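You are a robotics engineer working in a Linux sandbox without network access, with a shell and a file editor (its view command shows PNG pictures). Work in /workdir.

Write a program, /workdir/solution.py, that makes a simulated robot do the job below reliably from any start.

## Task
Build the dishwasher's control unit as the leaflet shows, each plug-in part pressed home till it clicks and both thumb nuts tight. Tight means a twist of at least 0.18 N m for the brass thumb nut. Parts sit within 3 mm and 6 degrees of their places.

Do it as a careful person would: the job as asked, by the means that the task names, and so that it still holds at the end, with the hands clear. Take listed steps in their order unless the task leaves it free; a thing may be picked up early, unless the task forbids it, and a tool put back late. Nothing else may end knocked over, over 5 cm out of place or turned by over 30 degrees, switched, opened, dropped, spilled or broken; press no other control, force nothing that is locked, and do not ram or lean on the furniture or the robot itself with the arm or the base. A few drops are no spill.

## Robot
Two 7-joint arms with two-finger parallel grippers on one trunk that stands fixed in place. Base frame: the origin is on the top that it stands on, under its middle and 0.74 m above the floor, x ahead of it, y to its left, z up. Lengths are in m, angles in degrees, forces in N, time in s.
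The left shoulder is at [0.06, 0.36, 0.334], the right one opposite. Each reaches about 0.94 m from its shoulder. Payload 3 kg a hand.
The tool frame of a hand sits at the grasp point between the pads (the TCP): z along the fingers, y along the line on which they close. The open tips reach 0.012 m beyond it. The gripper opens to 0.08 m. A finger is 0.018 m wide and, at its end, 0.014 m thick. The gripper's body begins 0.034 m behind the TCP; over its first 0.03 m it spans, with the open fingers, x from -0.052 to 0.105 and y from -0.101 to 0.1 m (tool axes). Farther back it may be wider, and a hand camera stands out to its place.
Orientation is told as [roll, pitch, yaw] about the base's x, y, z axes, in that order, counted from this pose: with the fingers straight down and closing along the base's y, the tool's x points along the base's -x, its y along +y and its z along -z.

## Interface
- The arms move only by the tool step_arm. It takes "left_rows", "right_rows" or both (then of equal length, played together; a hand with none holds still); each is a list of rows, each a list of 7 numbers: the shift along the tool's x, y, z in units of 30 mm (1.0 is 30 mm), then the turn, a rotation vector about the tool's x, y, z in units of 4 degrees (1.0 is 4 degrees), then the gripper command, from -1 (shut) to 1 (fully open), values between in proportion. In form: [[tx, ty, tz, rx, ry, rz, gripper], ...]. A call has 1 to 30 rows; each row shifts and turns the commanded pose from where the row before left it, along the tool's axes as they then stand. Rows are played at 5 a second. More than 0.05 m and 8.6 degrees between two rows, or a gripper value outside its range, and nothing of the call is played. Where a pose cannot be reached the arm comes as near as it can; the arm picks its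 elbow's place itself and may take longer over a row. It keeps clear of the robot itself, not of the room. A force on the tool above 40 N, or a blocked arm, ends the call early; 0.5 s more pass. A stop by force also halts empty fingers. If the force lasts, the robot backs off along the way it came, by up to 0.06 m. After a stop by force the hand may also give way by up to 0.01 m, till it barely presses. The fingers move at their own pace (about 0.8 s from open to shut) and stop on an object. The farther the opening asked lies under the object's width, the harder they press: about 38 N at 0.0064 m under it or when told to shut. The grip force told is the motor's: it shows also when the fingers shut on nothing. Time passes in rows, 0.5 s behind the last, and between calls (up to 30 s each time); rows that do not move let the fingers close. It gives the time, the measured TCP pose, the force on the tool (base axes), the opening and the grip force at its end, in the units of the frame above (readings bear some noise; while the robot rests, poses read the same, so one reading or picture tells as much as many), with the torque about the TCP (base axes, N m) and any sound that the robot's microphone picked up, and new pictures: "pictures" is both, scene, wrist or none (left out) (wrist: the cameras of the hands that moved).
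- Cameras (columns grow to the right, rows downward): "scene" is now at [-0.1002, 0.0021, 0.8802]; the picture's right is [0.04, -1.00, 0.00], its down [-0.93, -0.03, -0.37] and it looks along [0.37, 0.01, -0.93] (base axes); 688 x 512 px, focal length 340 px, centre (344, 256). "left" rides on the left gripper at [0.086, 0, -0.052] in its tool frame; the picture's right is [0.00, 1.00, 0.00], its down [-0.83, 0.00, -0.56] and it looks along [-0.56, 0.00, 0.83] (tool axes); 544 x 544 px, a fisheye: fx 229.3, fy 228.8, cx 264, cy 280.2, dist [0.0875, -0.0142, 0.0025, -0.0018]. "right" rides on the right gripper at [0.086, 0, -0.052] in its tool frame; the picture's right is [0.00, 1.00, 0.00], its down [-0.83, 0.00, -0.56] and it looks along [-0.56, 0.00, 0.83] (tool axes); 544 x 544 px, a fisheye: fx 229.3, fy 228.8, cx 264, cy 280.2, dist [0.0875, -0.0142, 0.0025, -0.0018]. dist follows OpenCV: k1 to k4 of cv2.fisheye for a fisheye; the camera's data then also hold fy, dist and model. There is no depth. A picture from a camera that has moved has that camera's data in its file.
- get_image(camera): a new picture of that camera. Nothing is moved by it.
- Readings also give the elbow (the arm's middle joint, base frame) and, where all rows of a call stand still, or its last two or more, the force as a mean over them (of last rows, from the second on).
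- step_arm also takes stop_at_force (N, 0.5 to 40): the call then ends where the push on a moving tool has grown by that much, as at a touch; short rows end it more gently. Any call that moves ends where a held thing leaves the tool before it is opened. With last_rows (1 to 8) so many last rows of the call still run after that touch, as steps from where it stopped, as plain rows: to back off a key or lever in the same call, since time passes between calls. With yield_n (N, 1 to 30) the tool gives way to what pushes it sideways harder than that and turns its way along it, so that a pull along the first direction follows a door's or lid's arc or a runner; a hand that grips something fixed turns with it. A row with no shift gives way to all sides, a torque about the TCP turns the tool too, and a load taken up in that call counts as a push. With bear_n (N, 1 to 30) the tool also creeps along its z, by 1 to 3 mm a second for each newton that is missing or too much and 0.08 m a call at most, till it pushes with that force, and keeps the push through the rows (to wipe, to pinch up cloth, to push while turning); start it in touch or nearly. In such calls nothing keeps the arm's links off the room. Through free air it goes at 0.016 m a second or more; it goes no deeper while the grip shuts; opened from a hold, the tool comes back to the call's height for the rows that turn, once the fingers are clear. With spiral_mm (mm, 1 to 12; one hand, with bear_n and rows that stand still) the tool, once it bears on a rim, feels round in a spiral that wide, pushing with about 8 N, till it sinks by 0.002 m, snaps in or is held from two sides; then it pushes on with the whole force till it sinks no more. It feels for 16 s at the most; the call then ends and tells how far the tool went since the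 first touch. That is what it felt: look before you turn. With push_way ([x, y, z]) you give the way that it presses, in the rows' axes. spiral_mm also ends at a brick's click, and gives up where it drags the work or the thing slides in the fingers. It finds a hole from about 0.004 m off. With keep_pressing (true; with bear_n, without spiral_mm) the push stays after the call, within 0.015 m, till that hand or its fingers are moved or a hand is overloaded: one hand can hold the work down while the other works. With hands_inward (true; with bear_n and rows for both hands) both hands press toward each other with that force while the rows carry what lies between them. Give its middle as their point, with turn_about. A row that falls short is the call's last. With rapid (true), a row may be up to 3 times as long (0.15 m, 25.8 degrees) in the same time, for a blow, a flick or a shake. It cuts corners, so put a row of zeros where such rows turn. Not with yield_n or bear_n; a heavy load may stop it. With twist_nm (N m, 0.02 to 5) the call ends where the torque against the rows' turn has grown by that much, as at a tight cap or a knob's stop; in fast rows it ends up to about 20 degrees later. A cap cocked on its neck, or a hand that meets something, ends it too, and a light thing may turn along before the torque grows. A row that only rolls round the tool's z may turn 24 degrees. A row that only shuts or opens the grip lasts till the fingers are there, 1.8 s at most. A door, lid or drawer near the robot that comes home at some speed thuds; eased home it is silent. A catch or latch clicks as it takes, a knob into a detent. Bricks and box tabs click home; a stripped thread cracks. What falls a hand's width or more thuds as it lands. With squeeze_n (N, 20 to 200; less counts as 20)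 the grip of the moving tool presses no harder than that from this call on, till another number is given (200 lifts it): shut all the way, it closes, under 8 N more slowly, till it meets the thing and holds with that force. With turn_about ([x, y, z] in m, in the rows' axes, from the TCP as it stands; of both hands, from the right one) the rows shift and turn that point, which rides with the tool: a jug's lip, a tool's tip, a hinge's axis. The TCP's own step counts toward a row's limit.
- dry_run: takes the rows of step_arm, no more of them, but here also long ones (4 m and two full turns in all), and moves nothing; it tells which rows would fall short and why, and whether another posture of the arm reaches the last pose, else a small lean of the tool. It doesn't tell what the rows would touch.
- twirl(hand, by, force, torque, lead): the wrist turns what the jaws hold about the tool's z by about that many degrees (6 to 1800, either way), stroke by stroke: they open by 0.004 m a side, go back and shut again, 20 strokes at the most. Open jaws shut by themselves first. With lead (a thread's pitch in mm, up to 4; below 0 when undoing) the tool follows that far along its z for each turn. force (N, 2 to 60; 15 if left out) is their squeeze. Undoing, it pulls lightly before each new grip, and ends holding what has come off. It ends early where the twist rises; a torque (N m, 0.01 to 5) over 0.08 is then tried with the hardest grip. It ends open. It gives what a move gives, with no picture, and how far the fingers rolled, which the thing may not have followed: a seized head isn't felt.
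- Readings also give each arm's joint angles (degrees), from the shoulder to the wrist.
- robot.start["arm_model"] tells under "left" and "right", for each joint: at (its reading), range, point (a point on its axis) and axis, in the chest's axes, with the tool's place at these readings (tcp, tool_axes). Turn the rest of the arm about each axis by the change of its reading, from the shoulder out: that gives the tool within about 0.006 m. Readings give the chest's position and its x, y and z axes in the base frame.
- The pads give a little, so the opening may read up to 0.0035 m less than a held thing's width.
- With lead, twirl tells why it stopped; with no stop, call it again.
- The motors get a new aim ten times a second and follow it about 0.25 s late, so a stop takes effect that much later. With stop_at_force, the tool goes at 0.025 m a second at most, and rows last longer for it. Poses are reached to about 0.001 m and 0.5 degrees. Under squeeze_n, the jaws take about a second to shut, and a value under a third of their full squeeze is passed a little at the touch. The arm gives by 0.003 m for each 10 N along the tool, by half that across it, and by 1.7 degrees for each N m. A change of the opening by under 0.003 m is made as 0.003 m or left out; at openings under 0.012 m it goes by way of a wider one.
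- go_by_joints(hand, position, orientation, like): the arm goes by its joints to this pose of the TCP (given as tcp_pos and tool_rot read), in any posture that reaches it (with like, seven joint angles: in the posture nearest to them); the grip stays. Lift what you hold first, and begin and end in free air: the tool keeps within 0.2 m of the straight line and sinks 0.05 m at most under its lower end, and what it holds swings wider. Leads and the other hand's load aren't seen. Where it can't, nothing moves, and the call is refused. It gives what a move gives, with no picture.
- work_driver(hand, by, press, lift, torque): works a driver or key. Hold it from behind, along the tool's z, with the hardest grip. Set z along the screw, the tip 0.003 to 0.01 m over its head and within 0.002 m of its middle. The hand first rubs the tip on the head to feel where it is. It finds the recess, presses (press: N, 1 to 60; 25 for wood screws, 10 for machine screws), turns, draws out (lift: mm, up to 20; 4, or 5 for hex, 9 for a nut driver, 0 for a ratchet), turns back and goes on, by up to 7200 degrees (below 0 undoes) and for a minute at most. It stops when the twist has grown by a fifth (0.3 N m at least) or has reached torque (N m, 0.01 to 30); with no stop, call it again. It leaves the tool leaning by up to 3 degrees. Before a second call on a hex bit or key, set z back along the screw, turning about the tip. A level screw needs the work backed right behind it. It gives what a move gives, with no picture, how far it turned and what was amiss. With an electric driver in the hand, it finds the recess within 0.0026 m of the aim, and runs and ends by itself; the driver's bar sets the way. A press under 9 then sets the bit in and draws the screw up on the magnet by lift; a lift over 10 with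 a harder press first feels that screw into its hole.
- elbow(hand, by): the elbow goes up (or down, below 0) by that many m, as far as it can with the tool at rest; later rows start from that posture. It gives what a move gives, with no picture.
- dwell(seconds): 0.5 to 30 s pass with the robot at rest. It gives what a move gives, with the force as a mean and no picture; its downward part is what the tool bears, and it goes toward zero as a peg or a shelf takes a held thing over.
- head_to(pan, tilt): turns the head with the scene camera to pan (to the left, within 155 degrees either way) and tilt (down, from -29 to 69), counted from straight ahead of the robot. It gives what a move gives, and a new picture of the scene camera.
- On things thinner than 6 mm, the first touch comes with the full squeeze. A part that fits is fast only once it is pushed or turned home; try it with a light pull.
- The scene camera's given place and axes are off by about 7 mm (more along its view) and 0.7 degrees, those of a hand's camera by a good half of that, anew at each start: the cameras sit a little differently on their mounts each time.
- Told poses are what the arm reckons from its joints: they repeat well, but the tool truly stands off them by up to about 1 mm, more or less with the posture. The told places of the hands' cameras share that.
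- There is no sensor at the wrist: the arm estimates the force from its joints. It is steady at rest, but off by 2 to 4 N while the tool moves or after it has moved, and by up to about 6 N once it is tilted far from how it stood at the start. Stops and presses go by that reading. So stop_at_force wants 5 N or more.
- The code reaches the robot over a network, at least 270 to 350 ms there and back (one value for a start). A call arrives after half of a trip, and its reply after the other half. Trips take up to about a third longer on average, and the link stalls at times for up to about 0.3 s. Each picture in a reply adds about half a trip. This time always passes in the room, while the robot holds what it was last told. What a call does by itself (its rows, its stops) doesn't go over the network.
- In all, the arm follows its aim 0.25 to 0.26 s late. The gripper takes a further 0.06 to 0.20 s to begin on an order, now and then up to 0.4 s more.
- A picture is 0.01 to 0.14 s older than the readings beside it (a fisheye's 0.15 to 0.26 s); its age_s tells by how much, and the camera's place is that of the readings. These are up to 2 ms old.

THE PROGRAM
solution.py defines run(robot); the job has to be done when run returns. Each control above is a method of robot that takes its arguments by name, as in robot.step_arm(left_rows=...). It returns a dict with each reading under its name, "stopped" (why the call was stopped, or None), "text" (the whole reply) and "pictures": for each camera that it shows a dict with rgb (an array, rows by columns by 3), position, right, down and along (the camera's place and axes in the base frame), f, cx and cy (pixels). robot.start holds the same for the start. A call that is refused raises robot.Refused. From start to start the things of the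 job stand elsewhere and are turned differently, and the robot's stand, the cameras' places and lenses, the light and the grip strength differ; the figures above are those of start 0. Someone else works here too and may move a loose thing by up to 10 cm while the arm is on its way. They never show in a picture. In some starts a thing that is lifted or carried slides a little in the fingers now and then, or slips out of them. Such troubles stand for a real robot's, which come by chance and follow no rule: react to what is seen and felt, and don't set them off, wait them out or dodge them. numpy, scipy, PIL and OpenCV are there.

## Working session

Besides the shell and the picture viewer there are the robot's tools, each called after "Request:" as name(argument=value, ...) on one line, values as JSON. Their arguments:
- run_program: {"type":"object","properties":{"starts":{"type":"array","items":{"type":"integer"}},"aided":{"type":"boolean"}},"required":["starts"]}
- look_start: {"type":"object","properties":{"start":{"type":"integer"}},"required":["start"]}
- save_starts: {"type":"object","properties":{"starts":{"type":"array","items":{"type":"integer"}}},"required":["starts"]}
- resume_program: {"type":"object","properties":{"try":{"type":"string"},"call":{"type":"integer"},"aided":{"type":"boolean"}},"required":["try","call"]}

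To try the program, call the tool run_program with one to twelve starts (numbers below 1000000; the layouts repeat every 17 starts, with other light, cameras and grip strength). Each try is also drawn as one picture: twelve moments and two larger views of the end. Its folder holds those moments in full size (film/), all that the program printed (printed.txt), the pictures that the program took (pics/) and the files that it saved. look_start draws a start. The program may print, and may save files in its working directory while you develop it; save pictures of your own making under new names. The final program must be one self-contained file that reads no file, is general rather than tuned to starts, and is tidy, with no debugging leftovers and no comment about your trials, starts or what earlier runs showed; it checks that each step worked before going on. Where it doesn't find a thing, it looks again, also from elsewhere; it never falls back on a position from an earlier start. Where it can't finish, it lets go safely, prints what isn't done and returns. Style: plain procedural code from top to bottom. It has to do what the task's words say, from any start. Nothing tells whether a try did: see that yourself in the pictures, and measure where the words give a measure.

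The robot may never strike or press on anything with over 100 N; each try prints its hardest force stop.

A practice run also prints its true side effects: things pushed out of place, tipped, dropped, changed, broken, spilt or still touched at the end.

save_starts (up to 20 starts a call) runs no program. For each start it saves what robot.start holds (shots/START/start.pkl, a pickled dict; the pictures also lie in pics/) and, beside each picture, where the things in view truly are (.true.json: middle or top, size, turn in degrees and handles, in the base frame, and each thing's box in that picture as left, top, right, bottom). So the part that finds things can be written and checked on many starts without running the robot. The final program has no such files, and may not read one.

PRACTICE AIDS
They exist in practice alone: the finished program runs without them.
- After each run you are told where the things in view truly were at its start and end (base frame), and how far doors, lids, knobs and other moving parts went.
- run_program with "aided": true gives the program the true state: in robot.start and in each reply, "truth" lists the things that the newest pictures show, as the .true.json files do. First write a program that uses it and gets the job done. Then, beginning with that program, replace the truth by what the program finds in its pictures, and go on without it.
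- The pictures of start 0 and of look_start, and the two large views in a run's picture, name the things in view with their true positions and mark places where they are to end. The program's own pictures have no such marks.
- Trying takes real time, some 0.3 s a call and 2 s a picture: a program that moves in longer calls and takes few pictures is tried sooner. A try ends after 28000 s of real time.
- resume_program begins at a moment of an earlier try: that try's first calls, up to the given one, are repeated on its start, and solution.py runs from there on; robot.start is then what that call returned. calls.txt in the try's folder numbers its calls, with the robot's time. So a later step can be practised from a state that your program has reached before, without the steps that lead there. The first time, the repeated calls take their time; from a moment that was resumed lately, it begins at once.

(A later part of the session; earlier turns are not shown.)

View /workdir/v/a.png

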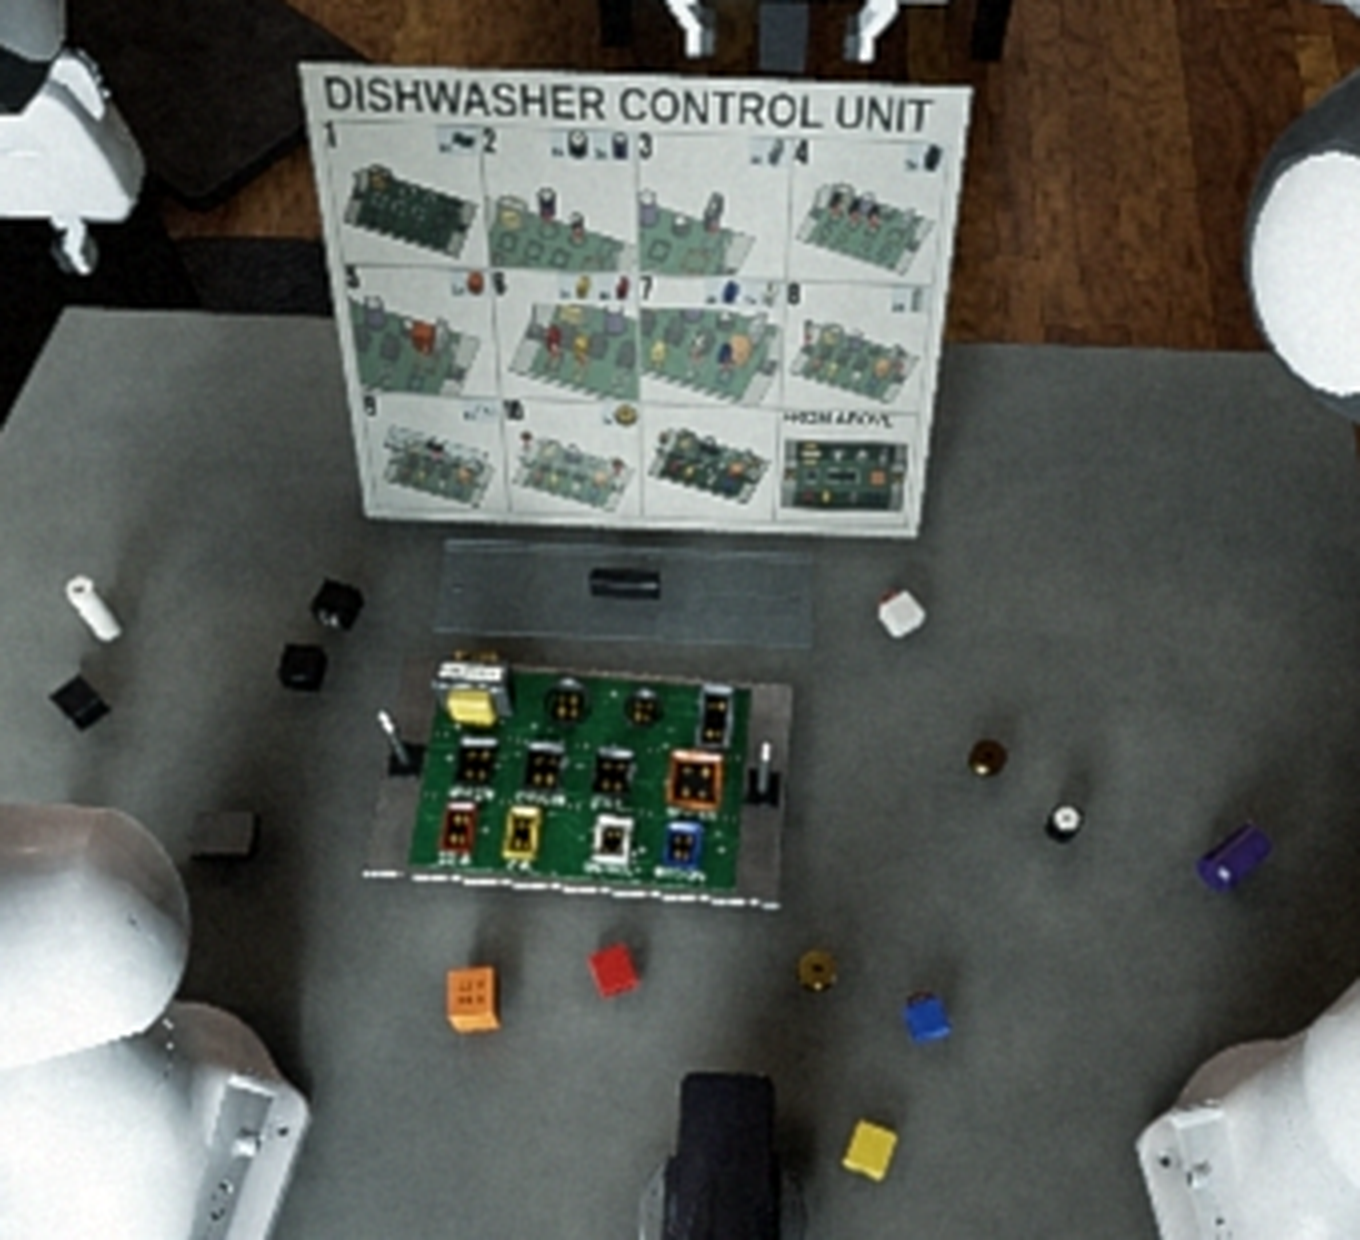

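View /workdir/v/b.png

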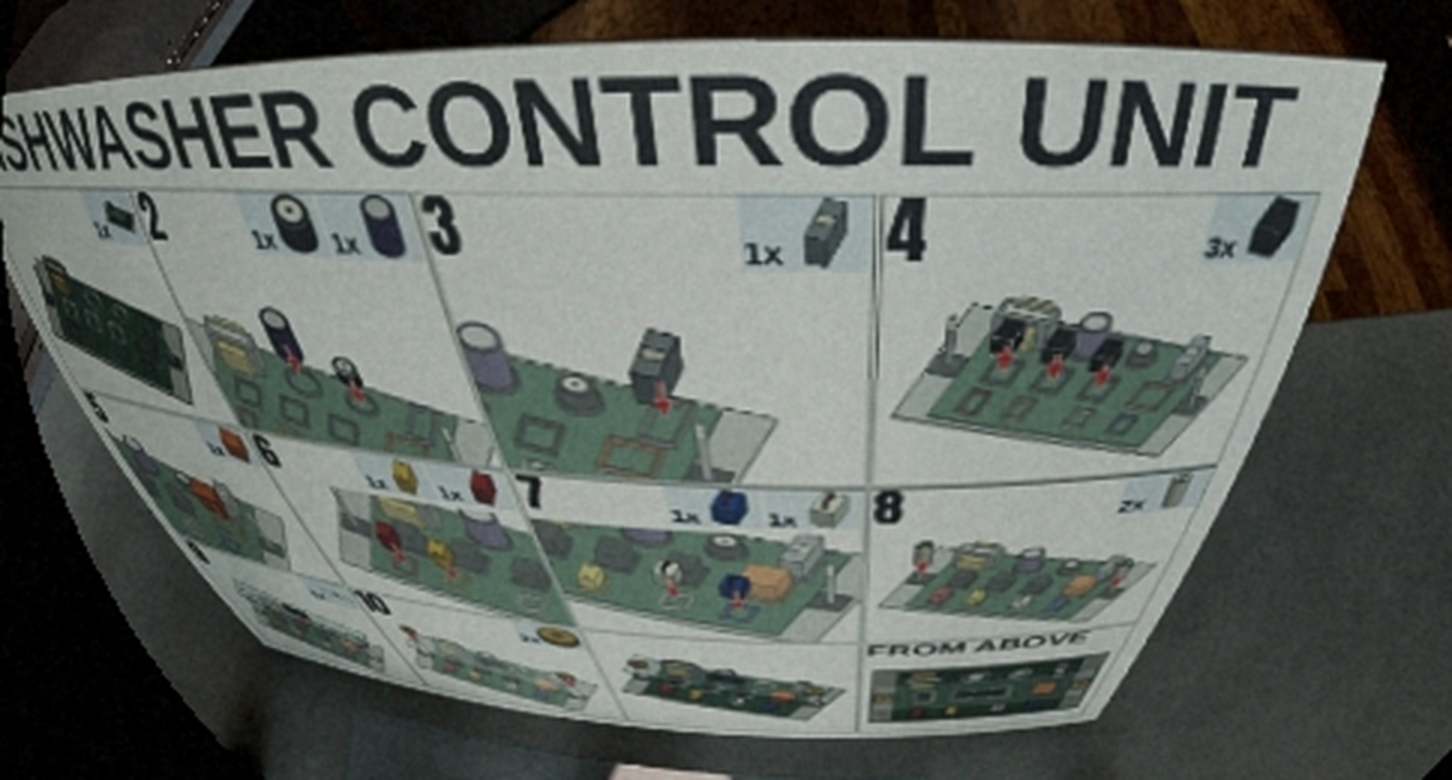

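```bash
cd /workdir; python3 - <<'E'
from PIL import Image,ImageDraw
for g,rng in enumerate([range(1,7),range(7,13),range(13,17)]):
    M=Image.new('RGB',(688*3,512*2))
    for i,s in enumerate(rng):
        im=Image.open(f'shots/{s}/pics/000_scene.png').convert('RGB'); ImageDraw.Draw(im).text((5,5),str(s),fill=(255,255,0))
        M.paste(im,(688*(i%3),512*(i//3)))
    M.save(f'v/m{g}.png')
import pickle
for s in range(17):
    d=pickle.load(open(f'shots/{s}/start.pkl','rb'))
    print(s,d['left_tcp_pos'],d['right_tcp_pos'],d['left_tool_rot'],d['chest position'],d['chest axes'][0],d['head pan, tilt'],d['pictures']['scene']['position'],d['pictures']['scene']['f'],d['pictures']['left']['f'],d['arm_model']['left']['point'][0])
E
```

```text
0 [0.471, 0.4198, 0.307] [0.6645, -0.0092, 0.3013] [0.0, 0.0, 0.0] [-0.0002, 0.0003, 0.334] [1.0, 0.0004, 0.0] [2.1, 68.1] [-0.1002  0.0021  0.8802] 340.0 229.3 [0.06, 0.36, 0.0]
1 [0.6112, 0.1203, 0.2717] [0.5338, -0.4186, 0.2612] [0.0, 0.0, 0.0] [-0.0, 0.0, 0.3341] [1.0, 0.0, 0.0] [-12.9, 64.0] [-0.0962 -0.0145  0.8847] 356.4 229.3 [0.06, 0.36, 0.0]
2 [0.5143, 0.2272, 0.2646] [0.4896, -0.1612, 0.3304] [0.0, 0.0, -0.1] [0.0001, 0.0001, 0.3339] [1.0, 0.0, 0.0] [6.8, 65.2] [-0.0966  0.0076  0.8834] 296.3 229.3 [0.06, 0.36, 0.0]
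3 [0.627, 0.2681, 0.3386] [0.6224, -0.2016, 0.3439] [0.0, 0.0, 0.0] [-0.0001, -0.0001, 0.3341] [1.0, 0.0, 0.0] [-6.8, 63.3] [-0.094  -0.0078  0.8855] 304.7 229.3 [0.06, 0.36, 0.0]
4 [0.4591, 0.5139, 0.3528] [0.5265, 0.0256, 0.2519] [0.0, 0.0, 0.1] [-0.0003, 0.0001, 0.3339] [1.0, 0.0004, 0.0] [21.3, 67.4] [-0.1034  0.0221  0.881 ] 335.5 229.3 [0.06, 0.36, 0.0]
5 [0.5716, 0.3437, 0.3267] [0.6256, -0.0797, 0.2961] [0.0, 0.0, 0.0] [-0.0, -0.0, 0.334] [1.0, 0.0, 0.0] [0.6, 67.2] [-9.890e-02  5.000e-04  8.812e-01] 294.0 229.3 [0.06, 0.36, 0.0]
6 [0.4368, 0.3925, 0.3527] [0.6946, -0.3596, 0.241] [0.0, 0.0, 0.0] [0.0, 0.0, 0.3341] [1.0, 0.0, 0.0] [5.0, 65.4] [-0.0965  0.0055  0.8832] 353.6 229.3 [0.06, 0.36, 0.0]Traceback (most recent call last):
  File "<stdin>", line 11, in <module>
KeyError: 'head pan, tilt'
```

View /workdir/v/m0.png

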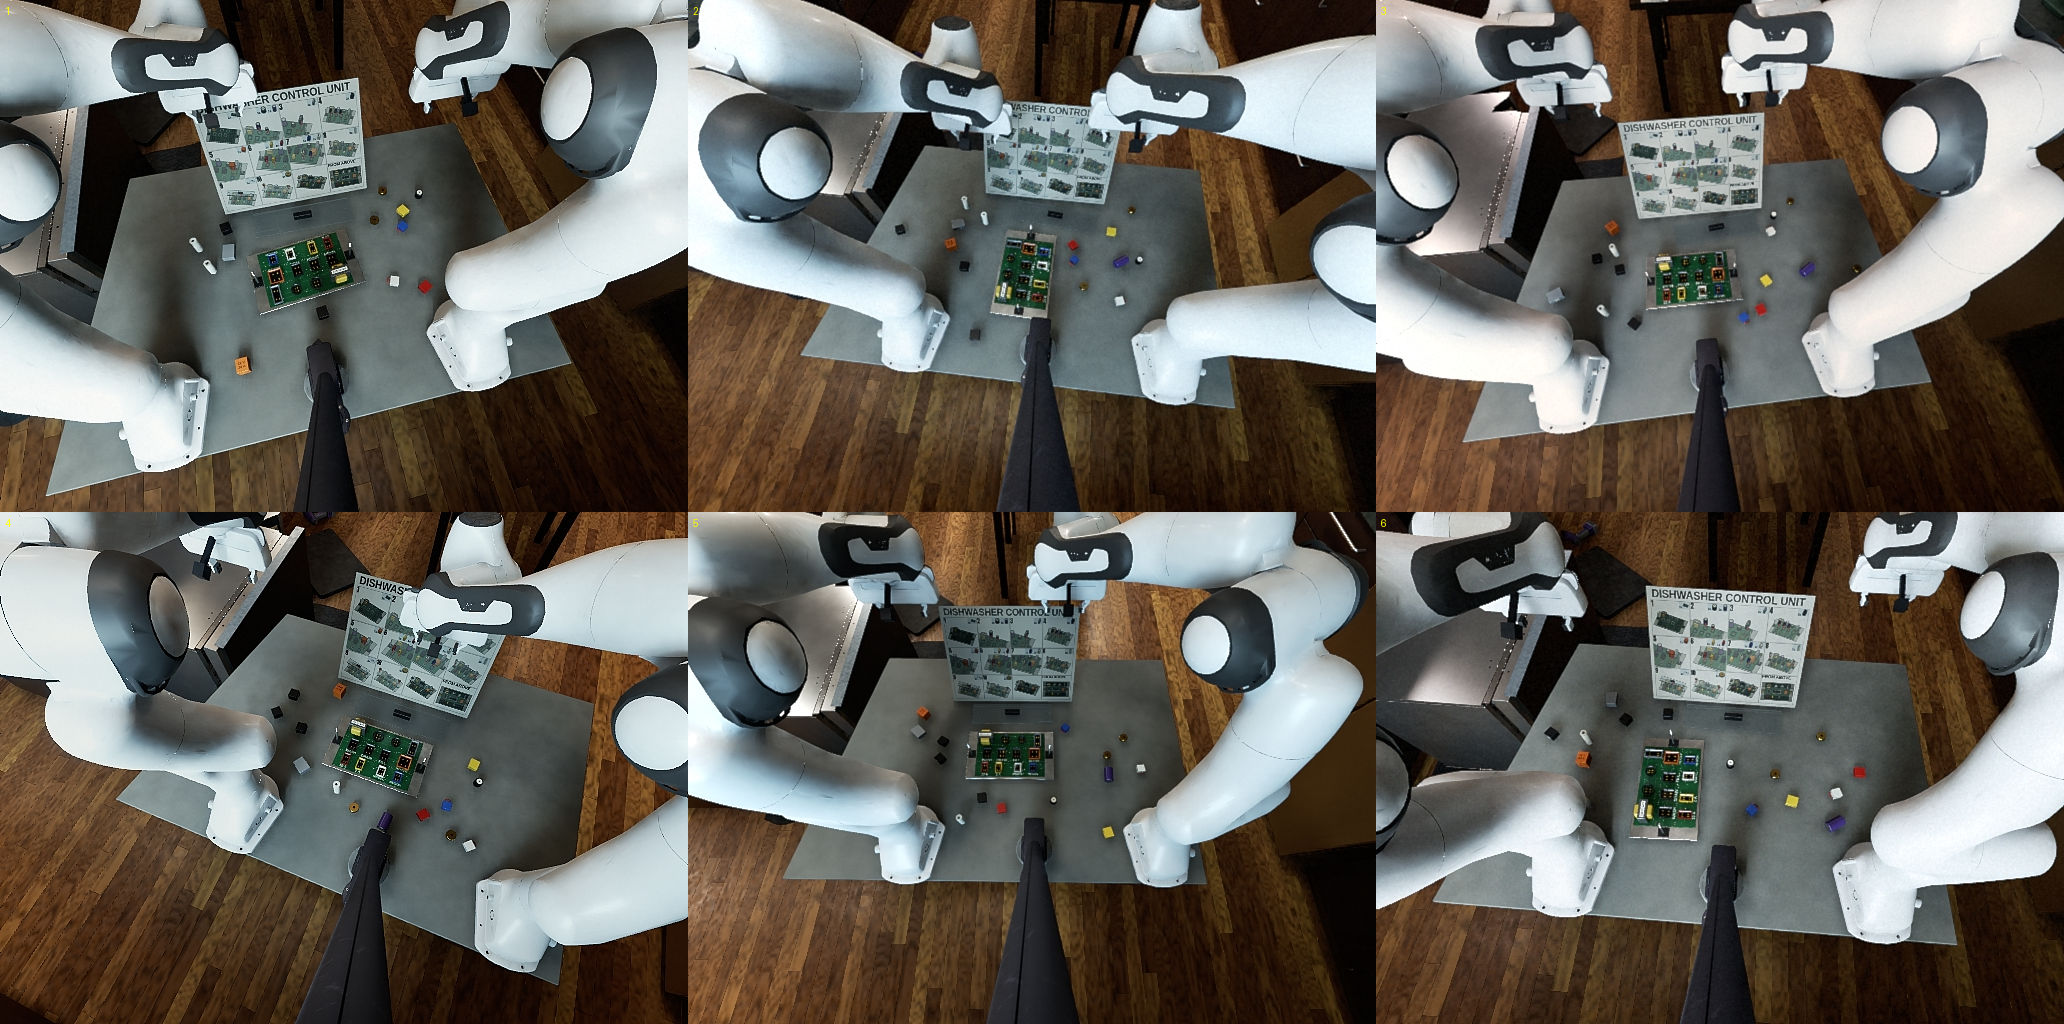

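View /workdir/v/m1.png

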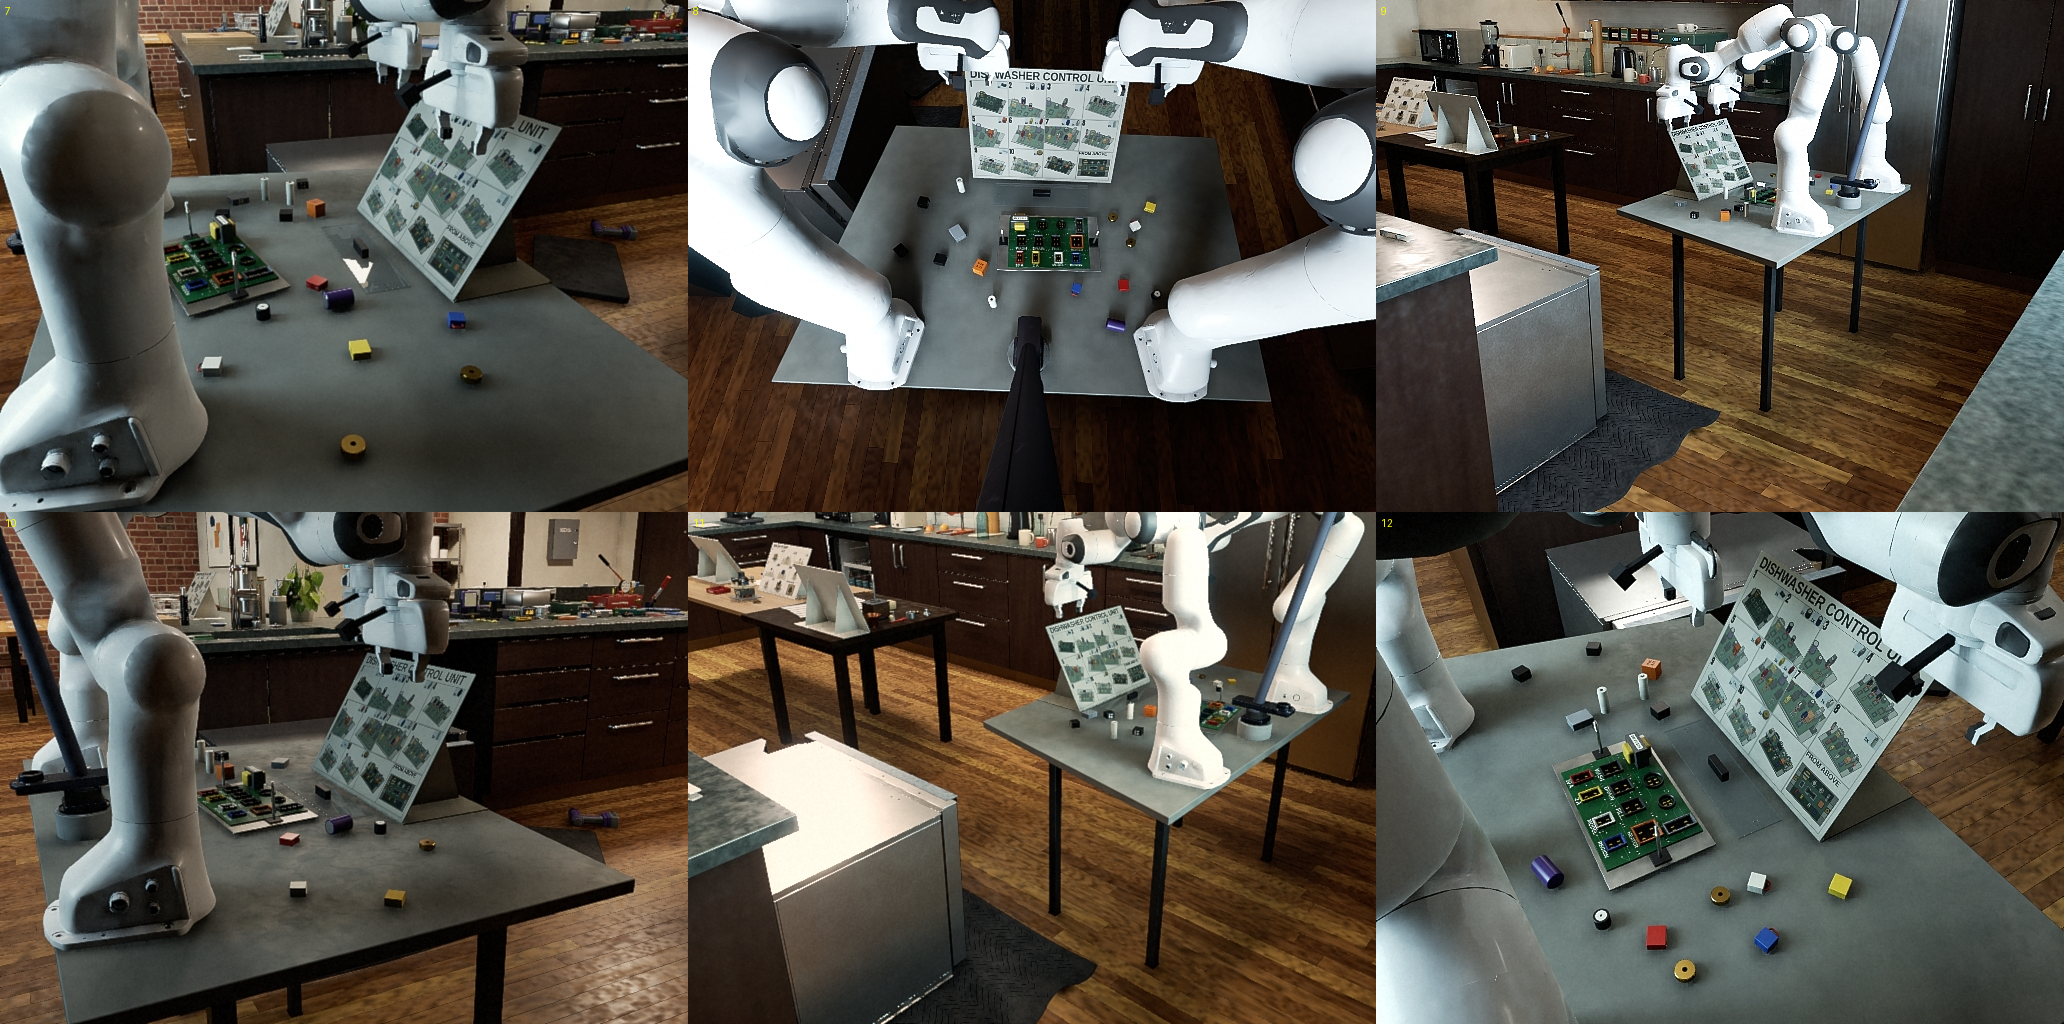

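View /workdir/v/m2.png

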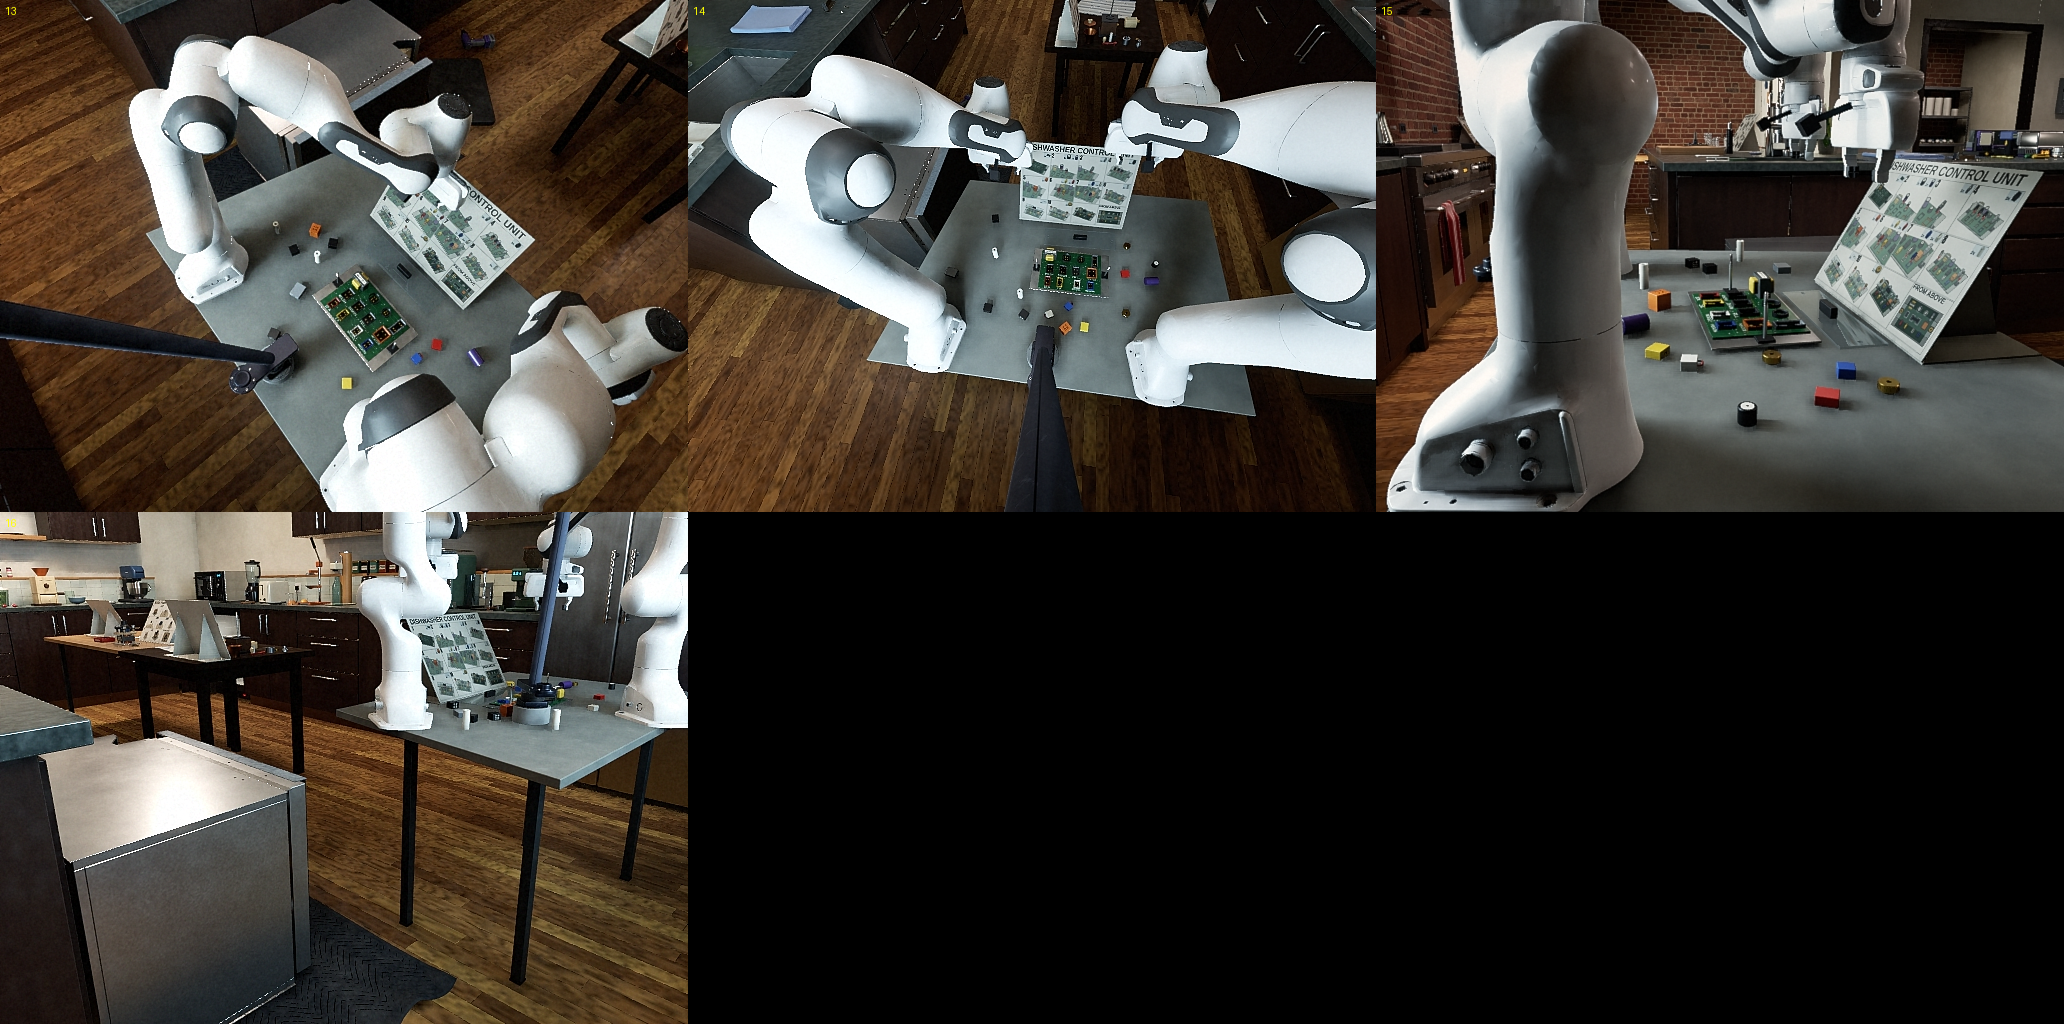

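```bash
cd /workdir; python3 - <<'E'
import pickle,numpy as np
np.set_printoptions(precision=3,suppress=True,linewidth=200)
for s in range(17):
    d=pickle.load(open(f'shots/{s}/start.pkl','rb'))
    p=d['pictures']
    print(s,d['left_tcp_pos'],d['right_tcp_pos'],d.get('head pan, tilt'),p['scene']['position'],p['scene']['f'],p['left']['f'],p['left']['cx'],p['right']['f'],p['right']['cy'],p['left']['position']-d['left_tcp_pos'],d['arm_model']['left']['point'][0],p['left']['rgb'].shape)
E
```

```text
0 [0.471, 0.4198, 0.307] [0.6645, -0.0092, 0.3013] [2.1, 68.1] [-0.1    0.002  0.88 ] 340.0 229.3 264.0 229.3 280.2 [-0.087  0.     0.052] [0.06, 0.36, 0.0] (544, 544, 3)
1 [0.6112, 0.1203, 0.2717] [0.5338, -0.4186, 0.2612] [-12.9, 64.0] [-0.096 -0.015  0.885] 356.4 229.3 264.0 229.3 280.2 [-0.087  0.     0.052] [0.06, 0.36, 0.0] (544, 544, 3)
2 [0.5143, 0.2272, 0.2646] [0.4896, -0.1612, 0.3304] [6.8, 65.2] [-0.097  0.008  0.883] 296.3 229.3 264.0 229.3 280.2 [-0.086  0.     0.052] [0.06, 0.36, 0.0] (544, 544, 3)
3 [0.627, 0.2681, 0.3386] [0.6224, -0.2016, 0.3439] [-6.8, 63.3] [-0.094 -0.008  0.885] 304.7 229.3 264.0 229.3 280.2 [-0.087  0.001  0.051] [0.06, 0.36, 0.0] (544, 544, 3)
4 [0.4591, 0.5139, 0.3528] [0.5265, 0.0256, 0.2519] [21.3, 67.4] [-0.103  0.022  0.881] 335.5 229.3 264.0 229.3 280.2 [-0.086 -0.001  0.052] [0.06, 0.36, 0.0] (544, 544, 3)
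5 [0.5716, 0.3437, 0.3267] [0.6256, -0.0797, 0.2961] [0.6, 67.2] [-0.099  0.001  0.881] 294.0 229.3 264.0 229.3 280.2 [-0.088 -0.     0.052] [0.06, 0.36, 0.0] (544, 544, 3)
6 [0.4368, 0.3925, 0.3527] [0.6946, -0.3596, 0.241] [5.0, 65.4] [-0.097  0.005  0.883] 353.6 229.3 264.0 229.3 280.2 [-0.086 -0.001  0.052] [0.06, 0.36, 0.0] (544, 544, 3)
7 [0.6189, 0.2365, 0.2699] [0.5501, -0.1678, 0.2449] None [ 0.135 -0.815  0.422] 512.3 229.3 264.0 229.3 280.2 [-0.087  0.001  0.052] [0.06, 0.36, 0.0] (544, 544, 3)
8 [0.6066, 0.1702, 0.2803] [0.5572, -0.2356, 0.3108] [2.2, 67.1] [-0.099  0.002  0.881] 345.8 229.3 264.0 229.3 280.2 [-0.088  0.     0.052] [0.06, 0.36, 0.0] (544, 544, 3)
9 [0.4895, 0.4612, 0.3307] [0.577, 0.0246, 0.3277] None [-1.074  2.513  0.772] 703.4 229.3 264.0 229.3 280.2 [-0.088 -0.     0.052] [0.06, 0.36, 0.0] (544, 544, 3)
10 [0.6476, 0.1431, 0.3038] [0.4579, -0.3217, 0.2969] None [-0.098 -1.268  0.451] 703.4 229.3 264.0 229.3 280.2 [-0.085 -0.001  0.052] [0.06, 0.36, 0.0] (544, 544, 3)
11 [0.6001, 0.1691, 0.3236] [0.4611, -0.318, 0.317] None [-0.851  1.949  0.853] 703.4 229.3 264.0 229.3 280.2 [-0.086 -0.001  0.052] [0.06, 0.36, 0.0] (544, 544, 3)
12 [0.4722, 0.1116, 0.25] [0.5804, -0.3087, 0.2943] None [ 0.137 -0.598  0.668] 540.9 229.3 264.0 229.3 280.2 [-0.087 -0.001  0.052] [0.06, 0.36, 0.0] (544, 544, 3)
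13 [0.5577, 0.0468, 0.2762] [0.4921, -0.4576, 0.2552] None [ 0.022 -0.264  1.094] 388.6 229.3 264.0 229.3 280.2 [-0.086  0.001  0.052] [0.06, 0.36, 0.0] (544, 544, 3)
14 [0.5426, 0.2002, 0.2507] [0.517, -0.2067, 0.3522] [7.6, 63.3] [-0.094  0.009  0.885] 259.2 229.3 264.0 229.3 280.2 [-0.086 -0.     0.052] [0.06, 0.36, 0.0] (544, 544, 3)
15 [0.5242, 0.3277, 0.2687] [0.4723, -0.1109, 0.2591] None [ 0.125 -0.833  0.31 ] 514.9 229.3 264.0 229.3 280.2 [-0.086  0.001  0.052] [0.06, 0.36, 0.0] (544, 544, 3)
16 [0.5285, 0.2318, 0.3496] [0.5266, -0.2117, 0.2877] None [-1.571  0.516  0.382] 569.2 229.3 264.0 229.3 280.2 [-0.086  0.     0.052] [0.06, 0.36, 0.0] (544, 544, 3)
```

Request:
look_start(start=16)

```text
time_s: 0.0
left_tcp_pos: [0.5285, 0.2318, 0.3496]
left_tool_rot: [0.0, 0.0, 0.1]
left_force: [0.0, 0.0, 0.0]
left_wrist_torque: [0.0, 0.0, 0.0]
left_grip_width: 0.0799
left_grip_force: 0.1
left_joint angles: [9.0, -11.4, 6.0, 128.7, 1.4, 62.6, 14.3]
left_elbow: [0.0763, 0.3491, 0.6599]
right_tcp_pos: [0.5266, -0.2117, 0.2877]
right_tool_rot: [0.0, -0.1, 0.0]
right_force: [0.0, 0.0, 0.0]
right_wrist_torque: [0.0, 0.0, 0.0]
right_grip_width: 0.0799
right_grip_force: 0.0
right_joint angles: [12.4, -6.9, 5.2, 133.5, 0.8, 53.3, 17.1]
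right_elbow: [0.101, -0.3429, 0.658]
chest position: [0.0, 0.0001, 0.3339]
chest axes: [[1.0, 0.0, 0.0], [0.0, 1.0, 0.0], [0.0, 0.0, 1.0]]
pictures: runs/002_start16/pics/000_scene.png, runs/002_start16/pics/000_right.png, runs/002_start16/pics/000_left.png
```

```bash
cd /workdir; python3 - <<'E'
from PIL import Image
M=Image.new('RGB',(688+544*2,544))
M.paste(Image.open('runs/002_start16/pics/000_scene.png'),(0,0))
M.paste(Image.open('runs/002_start16/pics/000_left.png'),(688,0))
M.paste(Image.open('runs/002_start16/pics/000_right.png'),(688+544,0))
M.save('v/a.png')
E
ls runs runs/*
```

```text
runs:
002_start16

runs/002_start16:
pics
```

View /workdir/v/a.png

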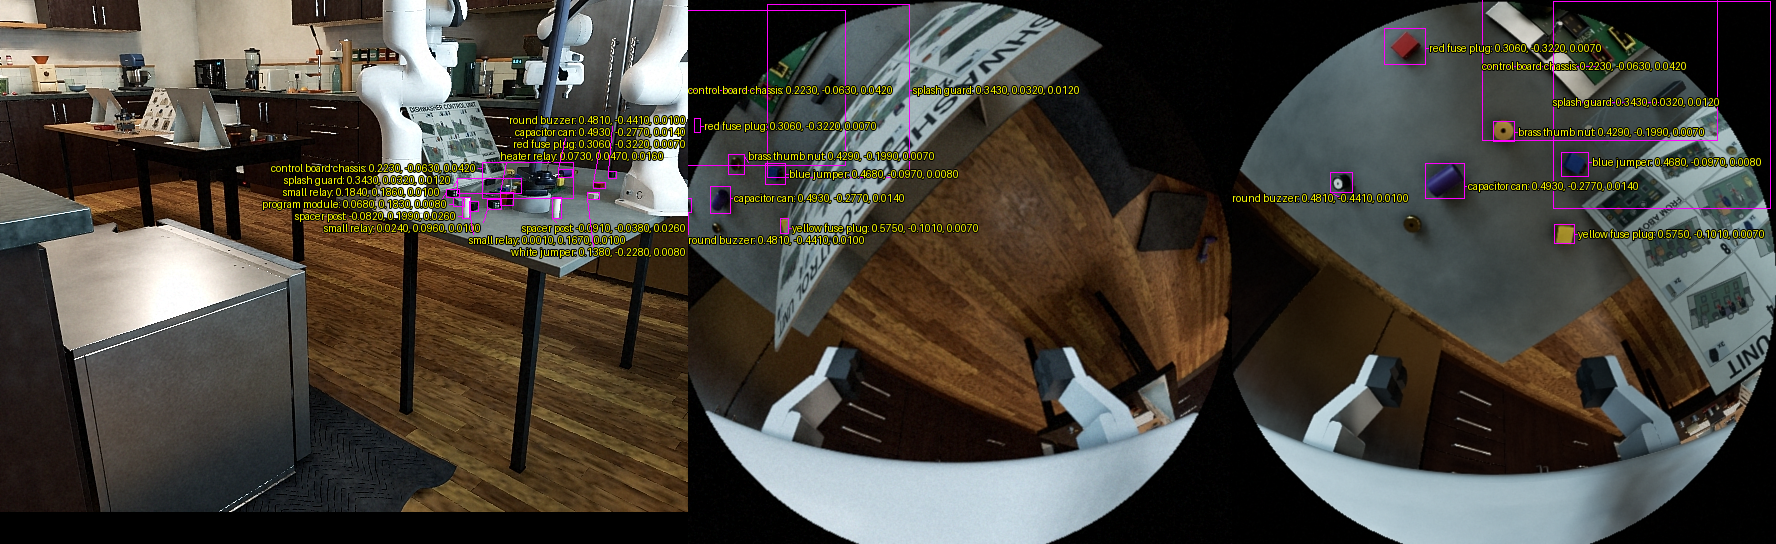

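```bash
cd /workdir; mkdir -p ex; cat > ex/base.py <<'E'
import numpy as np, cv2, pickle, time
from scipy.spatial.transform import Rotation as Rot
np.set_printoptions(precision=4,suppress=True,linewidth=200)
R0=np.diag([-1.,1.,-1.])
S={}
LOG=[]
def rot_of(rpy): return Rot.from_euler('xyz',rpy,degrees=True).as_matrix()@R0
def rpy_of(R): return Rot.from_matrix(R@R0).as_euler('xyz',degrees=True)
def ori(yaw,tilt=0.,roll=0.):
    "tilt>0: camera side goes up (fingers lean toward the camera side)"
    return Rot.from_euler('z',yaw,degrees=True).as_matrix()@Rot.from_euler('y',tilt,degrees=True).as_matrix()@Rot.from_euler('x',roll,degrees=True).as_matrix()@R0
def take(r):
    for k,v in r.items():
        if k!='pictures': S[k]=v
    return r
def pose(h): return np.array(S[h+'_tcp_pos']),rot_of(S[h+'_tool_rot'])
G={'left':1.,'right':1.}
def rows_to(p0,Ra,p1,Rb,g,step=0.03,turn=7.):
    rv=Rot.from_matrix(Ra.T@Rb).as_rotvec()
    n=int(max(1,np.ceil(np.linalg.norm(p1-p0)/step),np.ceil(np.degrees(np.linalg.norm(rv))/turn)))
    rows=[];R=Ra
    for i in range(n):
        rows.append([*(R.T@(p1-p0)/n/0.03),*(np.degrees(rv)/n/4),g])
        R=R@Rot.from_rotvec(rv/n).as_matrix()
    return [[float(x) for x in r] for r in rows]
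def move(robot,h,p,R=None,g=None,step=0.04,turn=8.,still=1,**kw):
    p0,Ra=pose(h)
    if R is None: R=Ra
    if g is not None: G[h]=g
    rows=rows_to(p0,Ra,np.array(p,float),R,G[h],step,turn)+[[0,0,0,0,0,0,G[h]]]*still
    for i in range(0,len(rows),30):
        r=take(robot.step_arm(**{h+'_rows':rows[i:i+30]},**kw))
        if r['stopped']: print('STOPPED',r['stopped']);break
    q,Q=pose(h)
    print(h,'t',S['time_s'],'to',np.array(p),'err mm',(q-p)*1e3,'deg',np.degrees(Rot.from_matrix(R.T@Q).as_rotvec()).round(2),'J',S[h+'_joint angles'],'F',S[h+'_force'],'w',S[h+'_grip_width'])
    return r
def snap(robot,h,tag=''):
    r=take(robot.get_image(camera=h))
    LOG.append(dict(tag=tag,hand=h,pic=r['pictures'][h],S=dict(S),truth=r.get('truth')))
    return r['pictures'][h]
def dump(): pickle.dump(LOG,open('log.pkl','wb'))
CAM=np.array([0.086,0,-0.052]); ALONG=np.array([-0.563,0,0.8264])
def look(robot,h,target,dist,yaw,elev,tag=''):
    "camera looks at target from dist with its axis elev degrees under the horizon"
    R=ori(yaw,elev-55.73)
    c=np.array(target)-dist*(R@ALONG)
    move(robot,h,c-R@CAM,R)
    return snap(robot,h,tag)
E
cat > ex/e1.py <<'E'
def run(robot):
    take(robot.start)
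    print(robot.start.keys()); print(robot.start.get('truth'))
    h='right'
    r=move(robot,h,[0.45,-0.009,0.33],ori(0)); print(r['text']); print(r.keys())
    r=robot.get_image(camera=h); print(r['text']); print(r.keys())
    for y in (-0.02,0.08,0.18):
        look(robot,h,[0.62,y,0.17],0.17,0,40,'leaf')
    for y in (0.18,0.08,-0.02):
        look(robot,h,[0.56,y,0.08],0.17,0,45,'leaf')
    look(robot,h,[0.304,0.108,0.01],0.22,0,88,'board')
    look(robot,h,[0.304,0.108,0.01],0.15,0,88,'board')
    look(robot,h,[0.304,0.05,0.01],0.12,0,85,'board')
    look(robot,h,[0.304,0.16,0.01],0.12,0,85,'board')
    look(robot,h,[0.304,0.108,0.01],0.18,0,55,'board')
    dump()
E
cat ex/base.py ex/e1.py > solution.py
```

```text
(no output)
```

Request:
run_program(starts=[0], aided=true)

```text
start 0: the program ran to its end; ended at 28 s after 24 calls; force stops 0; side effects: none; picture: runs/003_start0/film.png
truly, at the start (base frame, m): control board chassis middle [0.304, 0.108, 0.042], turned -93.0 degrees; spacer post middle [0.233, 0.462, 0.026], turned -50.0 degrees; spacer post middle [0.414, 0.467, 0.026], turned 55.0 degrees; splash guard middle [0.459, 0.089, 0.012], turned -90.0 degrees; small relay middle [0.346, 0.47, 0.01], turned -43.0 degrees; small relay middle [0.435, 0.3, 0.01], turned -18.0 degrees; small relay middle [0.381, 0.317, 0.01], turned -95.0 degrees; heater relay middle [0.137, 0.166, 0.016], turned -84.0 degrees; red fuse plug middle [0.162, 0.078, 0.007], turned 114.0 degrees; yellow fuse plug middle [0.05, -0.093, 0.007], turned -110.0 degrees; white jumper middle [0.449, -0.114, 0.008], turned 35.0 degrees; blue jumper middle [0.14, -0.128, 0.008], turned 18.0 degrees; program module middle [0.248, 0.351, 0.008],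 turned -178.0 degrees; capacitor can middle [0.258, -0.343, 0.014], turned 131.0 degrees; round buzzer middle [0.279, -0.228, 0.01], turned 9.0 degrees; brass thumb nut middle [0.167, -0.057, 0.007], turned -56.0 degrees
truly, at the end (base frame, m): control board chassis middle [0.312, 0.158, 0.042], turned -85.0 degrees; spacer post middle [0.233, 0.462, 0.026], turned -50.0 degrees; spacer post middle [0.414, 0.467, 0.026], turned 55.0 degrees; splash guard middle [0.459, 0.089, 0.012], turned -90.0 degrees; small relay middle [0.346, 0.47, 0.01], turned -43.0 degrees; small relay middle [0.435, 0.3, 0.01], turned -18.0 degrees; small relay middle [0.381, 0.321, 0.01], turned -93.0 degrees; heater relay middle [0.137, 0.166, 0.016], turned -84.0 degrees; red fuse plug middle [0.162, 0.078, 0.007], turned 114.0 degrees; yellow fuse plug middle [0.05, -0.093, 0.007], turned -110.0 degrees; white jumper middle [0.449, -0.114, 0.008], turned 35.0 degrees; blue jumper middle [0.14, -0.128, 0.008], turned 18.0 degrees; program module middle [0.248, 0.351, 0.008], turned -178.0 degrees; capacitor can middle [0.258, -0.343, 0.014], turned 131.0 degrees; round buzzer middle [0.279, -0.228, 0.01], turned 9.0 degrees; brass thumb nut middle [0.167, -0.057, 0.007], turned -56.0 degrees
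sition: [-0.0002, 0.0003, 0.334]
chest axes: [[1.0, -0.0001, 0.0], [0.0001, 1.0, 0.0], [0.0, 0.0, 1.0]]
head pan, tilt: [2.1, 68.1]
dict_keys(['stopped', 'text', 'time_s', 'left_tcp_pos', 'left_tool_rot', 'left_force', 'left_wrist_torque', 'left_grip_width', 'left_grip_force', 'left_joint angles', 'left_elbow', 'right_tcp_pos', 'right_tool_rot', 'right_force', 'right_wrist_torque', 'right_grip_width', 'right_grip_force', 'right_joint angles', 'right_elbow', "right joints allow a turn about the tool's z of", 'chest position', 'chest axes', 'head pan, tilt', 'truth', 'pictures'])
taken
dict_keys(['stopped', 'text', 'taken', 'truth', 'pictures'])
right t 4.5 to [ 0.5867 -0.02    0.2525] err mm [-0.0641  0.6     0.1583] deg [-0.05  0.13 -0.19] J [29.1, 13.0, 5.2, 117.7, -16.2, 37.3, 45.8] F [-1.7, -0.4, 1.4] w 0.08
right t 6.6 to [0.5867 0.08   0.2525] err mm [ 0.3359  0.3    -0.6417] deg [-0.05  0.13 -0.19] J [35.5, 23.1, 6.8, 102.5, -18.7, 44.2, 53.6] F [-0.8, -1.1, 0.0] w 0.08
right t 8.9 to [0.5867 0.18   0.2525] err mm [0.8359 0.     0.6583] deg [ 0.21 -0.27  0.38] J [42.4, 36.0, 7.1, 81.3, -20.1, 53.7, 58.9] F [-1.2, -0.3, 0.2] w 0.08
right t 11.0 to [0.534  0.18   0.1651] err mm [ 0.015 -0.4    0.367] deg [-0.1   0.03  0.  ] J [42.9, 37.3, 8.6, 91.6, -18.6, 45.8, 61.8] F [-1.0, 0.3, 0.7] w 0.08
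right t 13.2 to [0.534  0.08   0.1651] err mm [-0.485 -0.6    0.167] deg [-0.1   0.03  0.  ] J [36.3, 25.7, 7.9, 111.4, -18.0, 36.5, 57.1] F [-1.0, 0.9, 0.1] w 0.08
right t 15.4 to [ 0.534  -0.02    0.1651] err mm [ 0.715  0.7   -0.333] deg [-0.1   0.03  0.  ] J [29.4, 16.8, 6.7, 126.0, -16.5, 29.6, 49.5] F [-0.2, -0.8, -0.4] w 0.08
right t 18.2 to [0.3413 0.108  0.14  ] err mm [ 0.1065  0.1    -0.3719] deg [ 0.1   0.03 -0.  ] J [29.5, 28.2, 23.8, 112.2, 15.9, 63.0, 42.8] F [-1.3, -0.9, 0.8] w 0.08
right t 20.2 to [0.3437 0.108  0.07  ] err mm [ 0.1693 -0.6    -0.1176] deg [ 0.1   0.03 -0.  ] J [30.9, 36.3, 22.2, 111.3, 14.2, 56.3, 41.3] F [-0.2, -2.4, 0.3] w 0.08
right t 22.3 to [0.3431 0.05   0.0421] err mm [-0.0473 -0.2    -0.1301] deg [-0.15  0.13 -0.09] J [28.2, 33.1, 20.9, 121.9, 13.9, 47.8, 36.6] F [-0.8, -1.1, 0.1] w 0.08
right t 24.5 to [0.3431 0.16   0.0421] err mm [ 0.1527 -1.8     0.0699] deg [-0.4  -0.17 -0.  ] J [36.5, 43.5, 20.8, 103.1, 11.7, 53.3, 45.7] F [-2.0, -11.8, 4.7] w 0.0786
right t 26.9 to [0.2874 0.108  0.1065] err mm [-0.6286  2.2     0.3513] deg [0.5  0.23 0.1 ] J [53.2, 18.3, 10.5, 132.8, -8.0, 29.7, 70.3] F [-0.2, -1.0, -0.3] w 0.08
```

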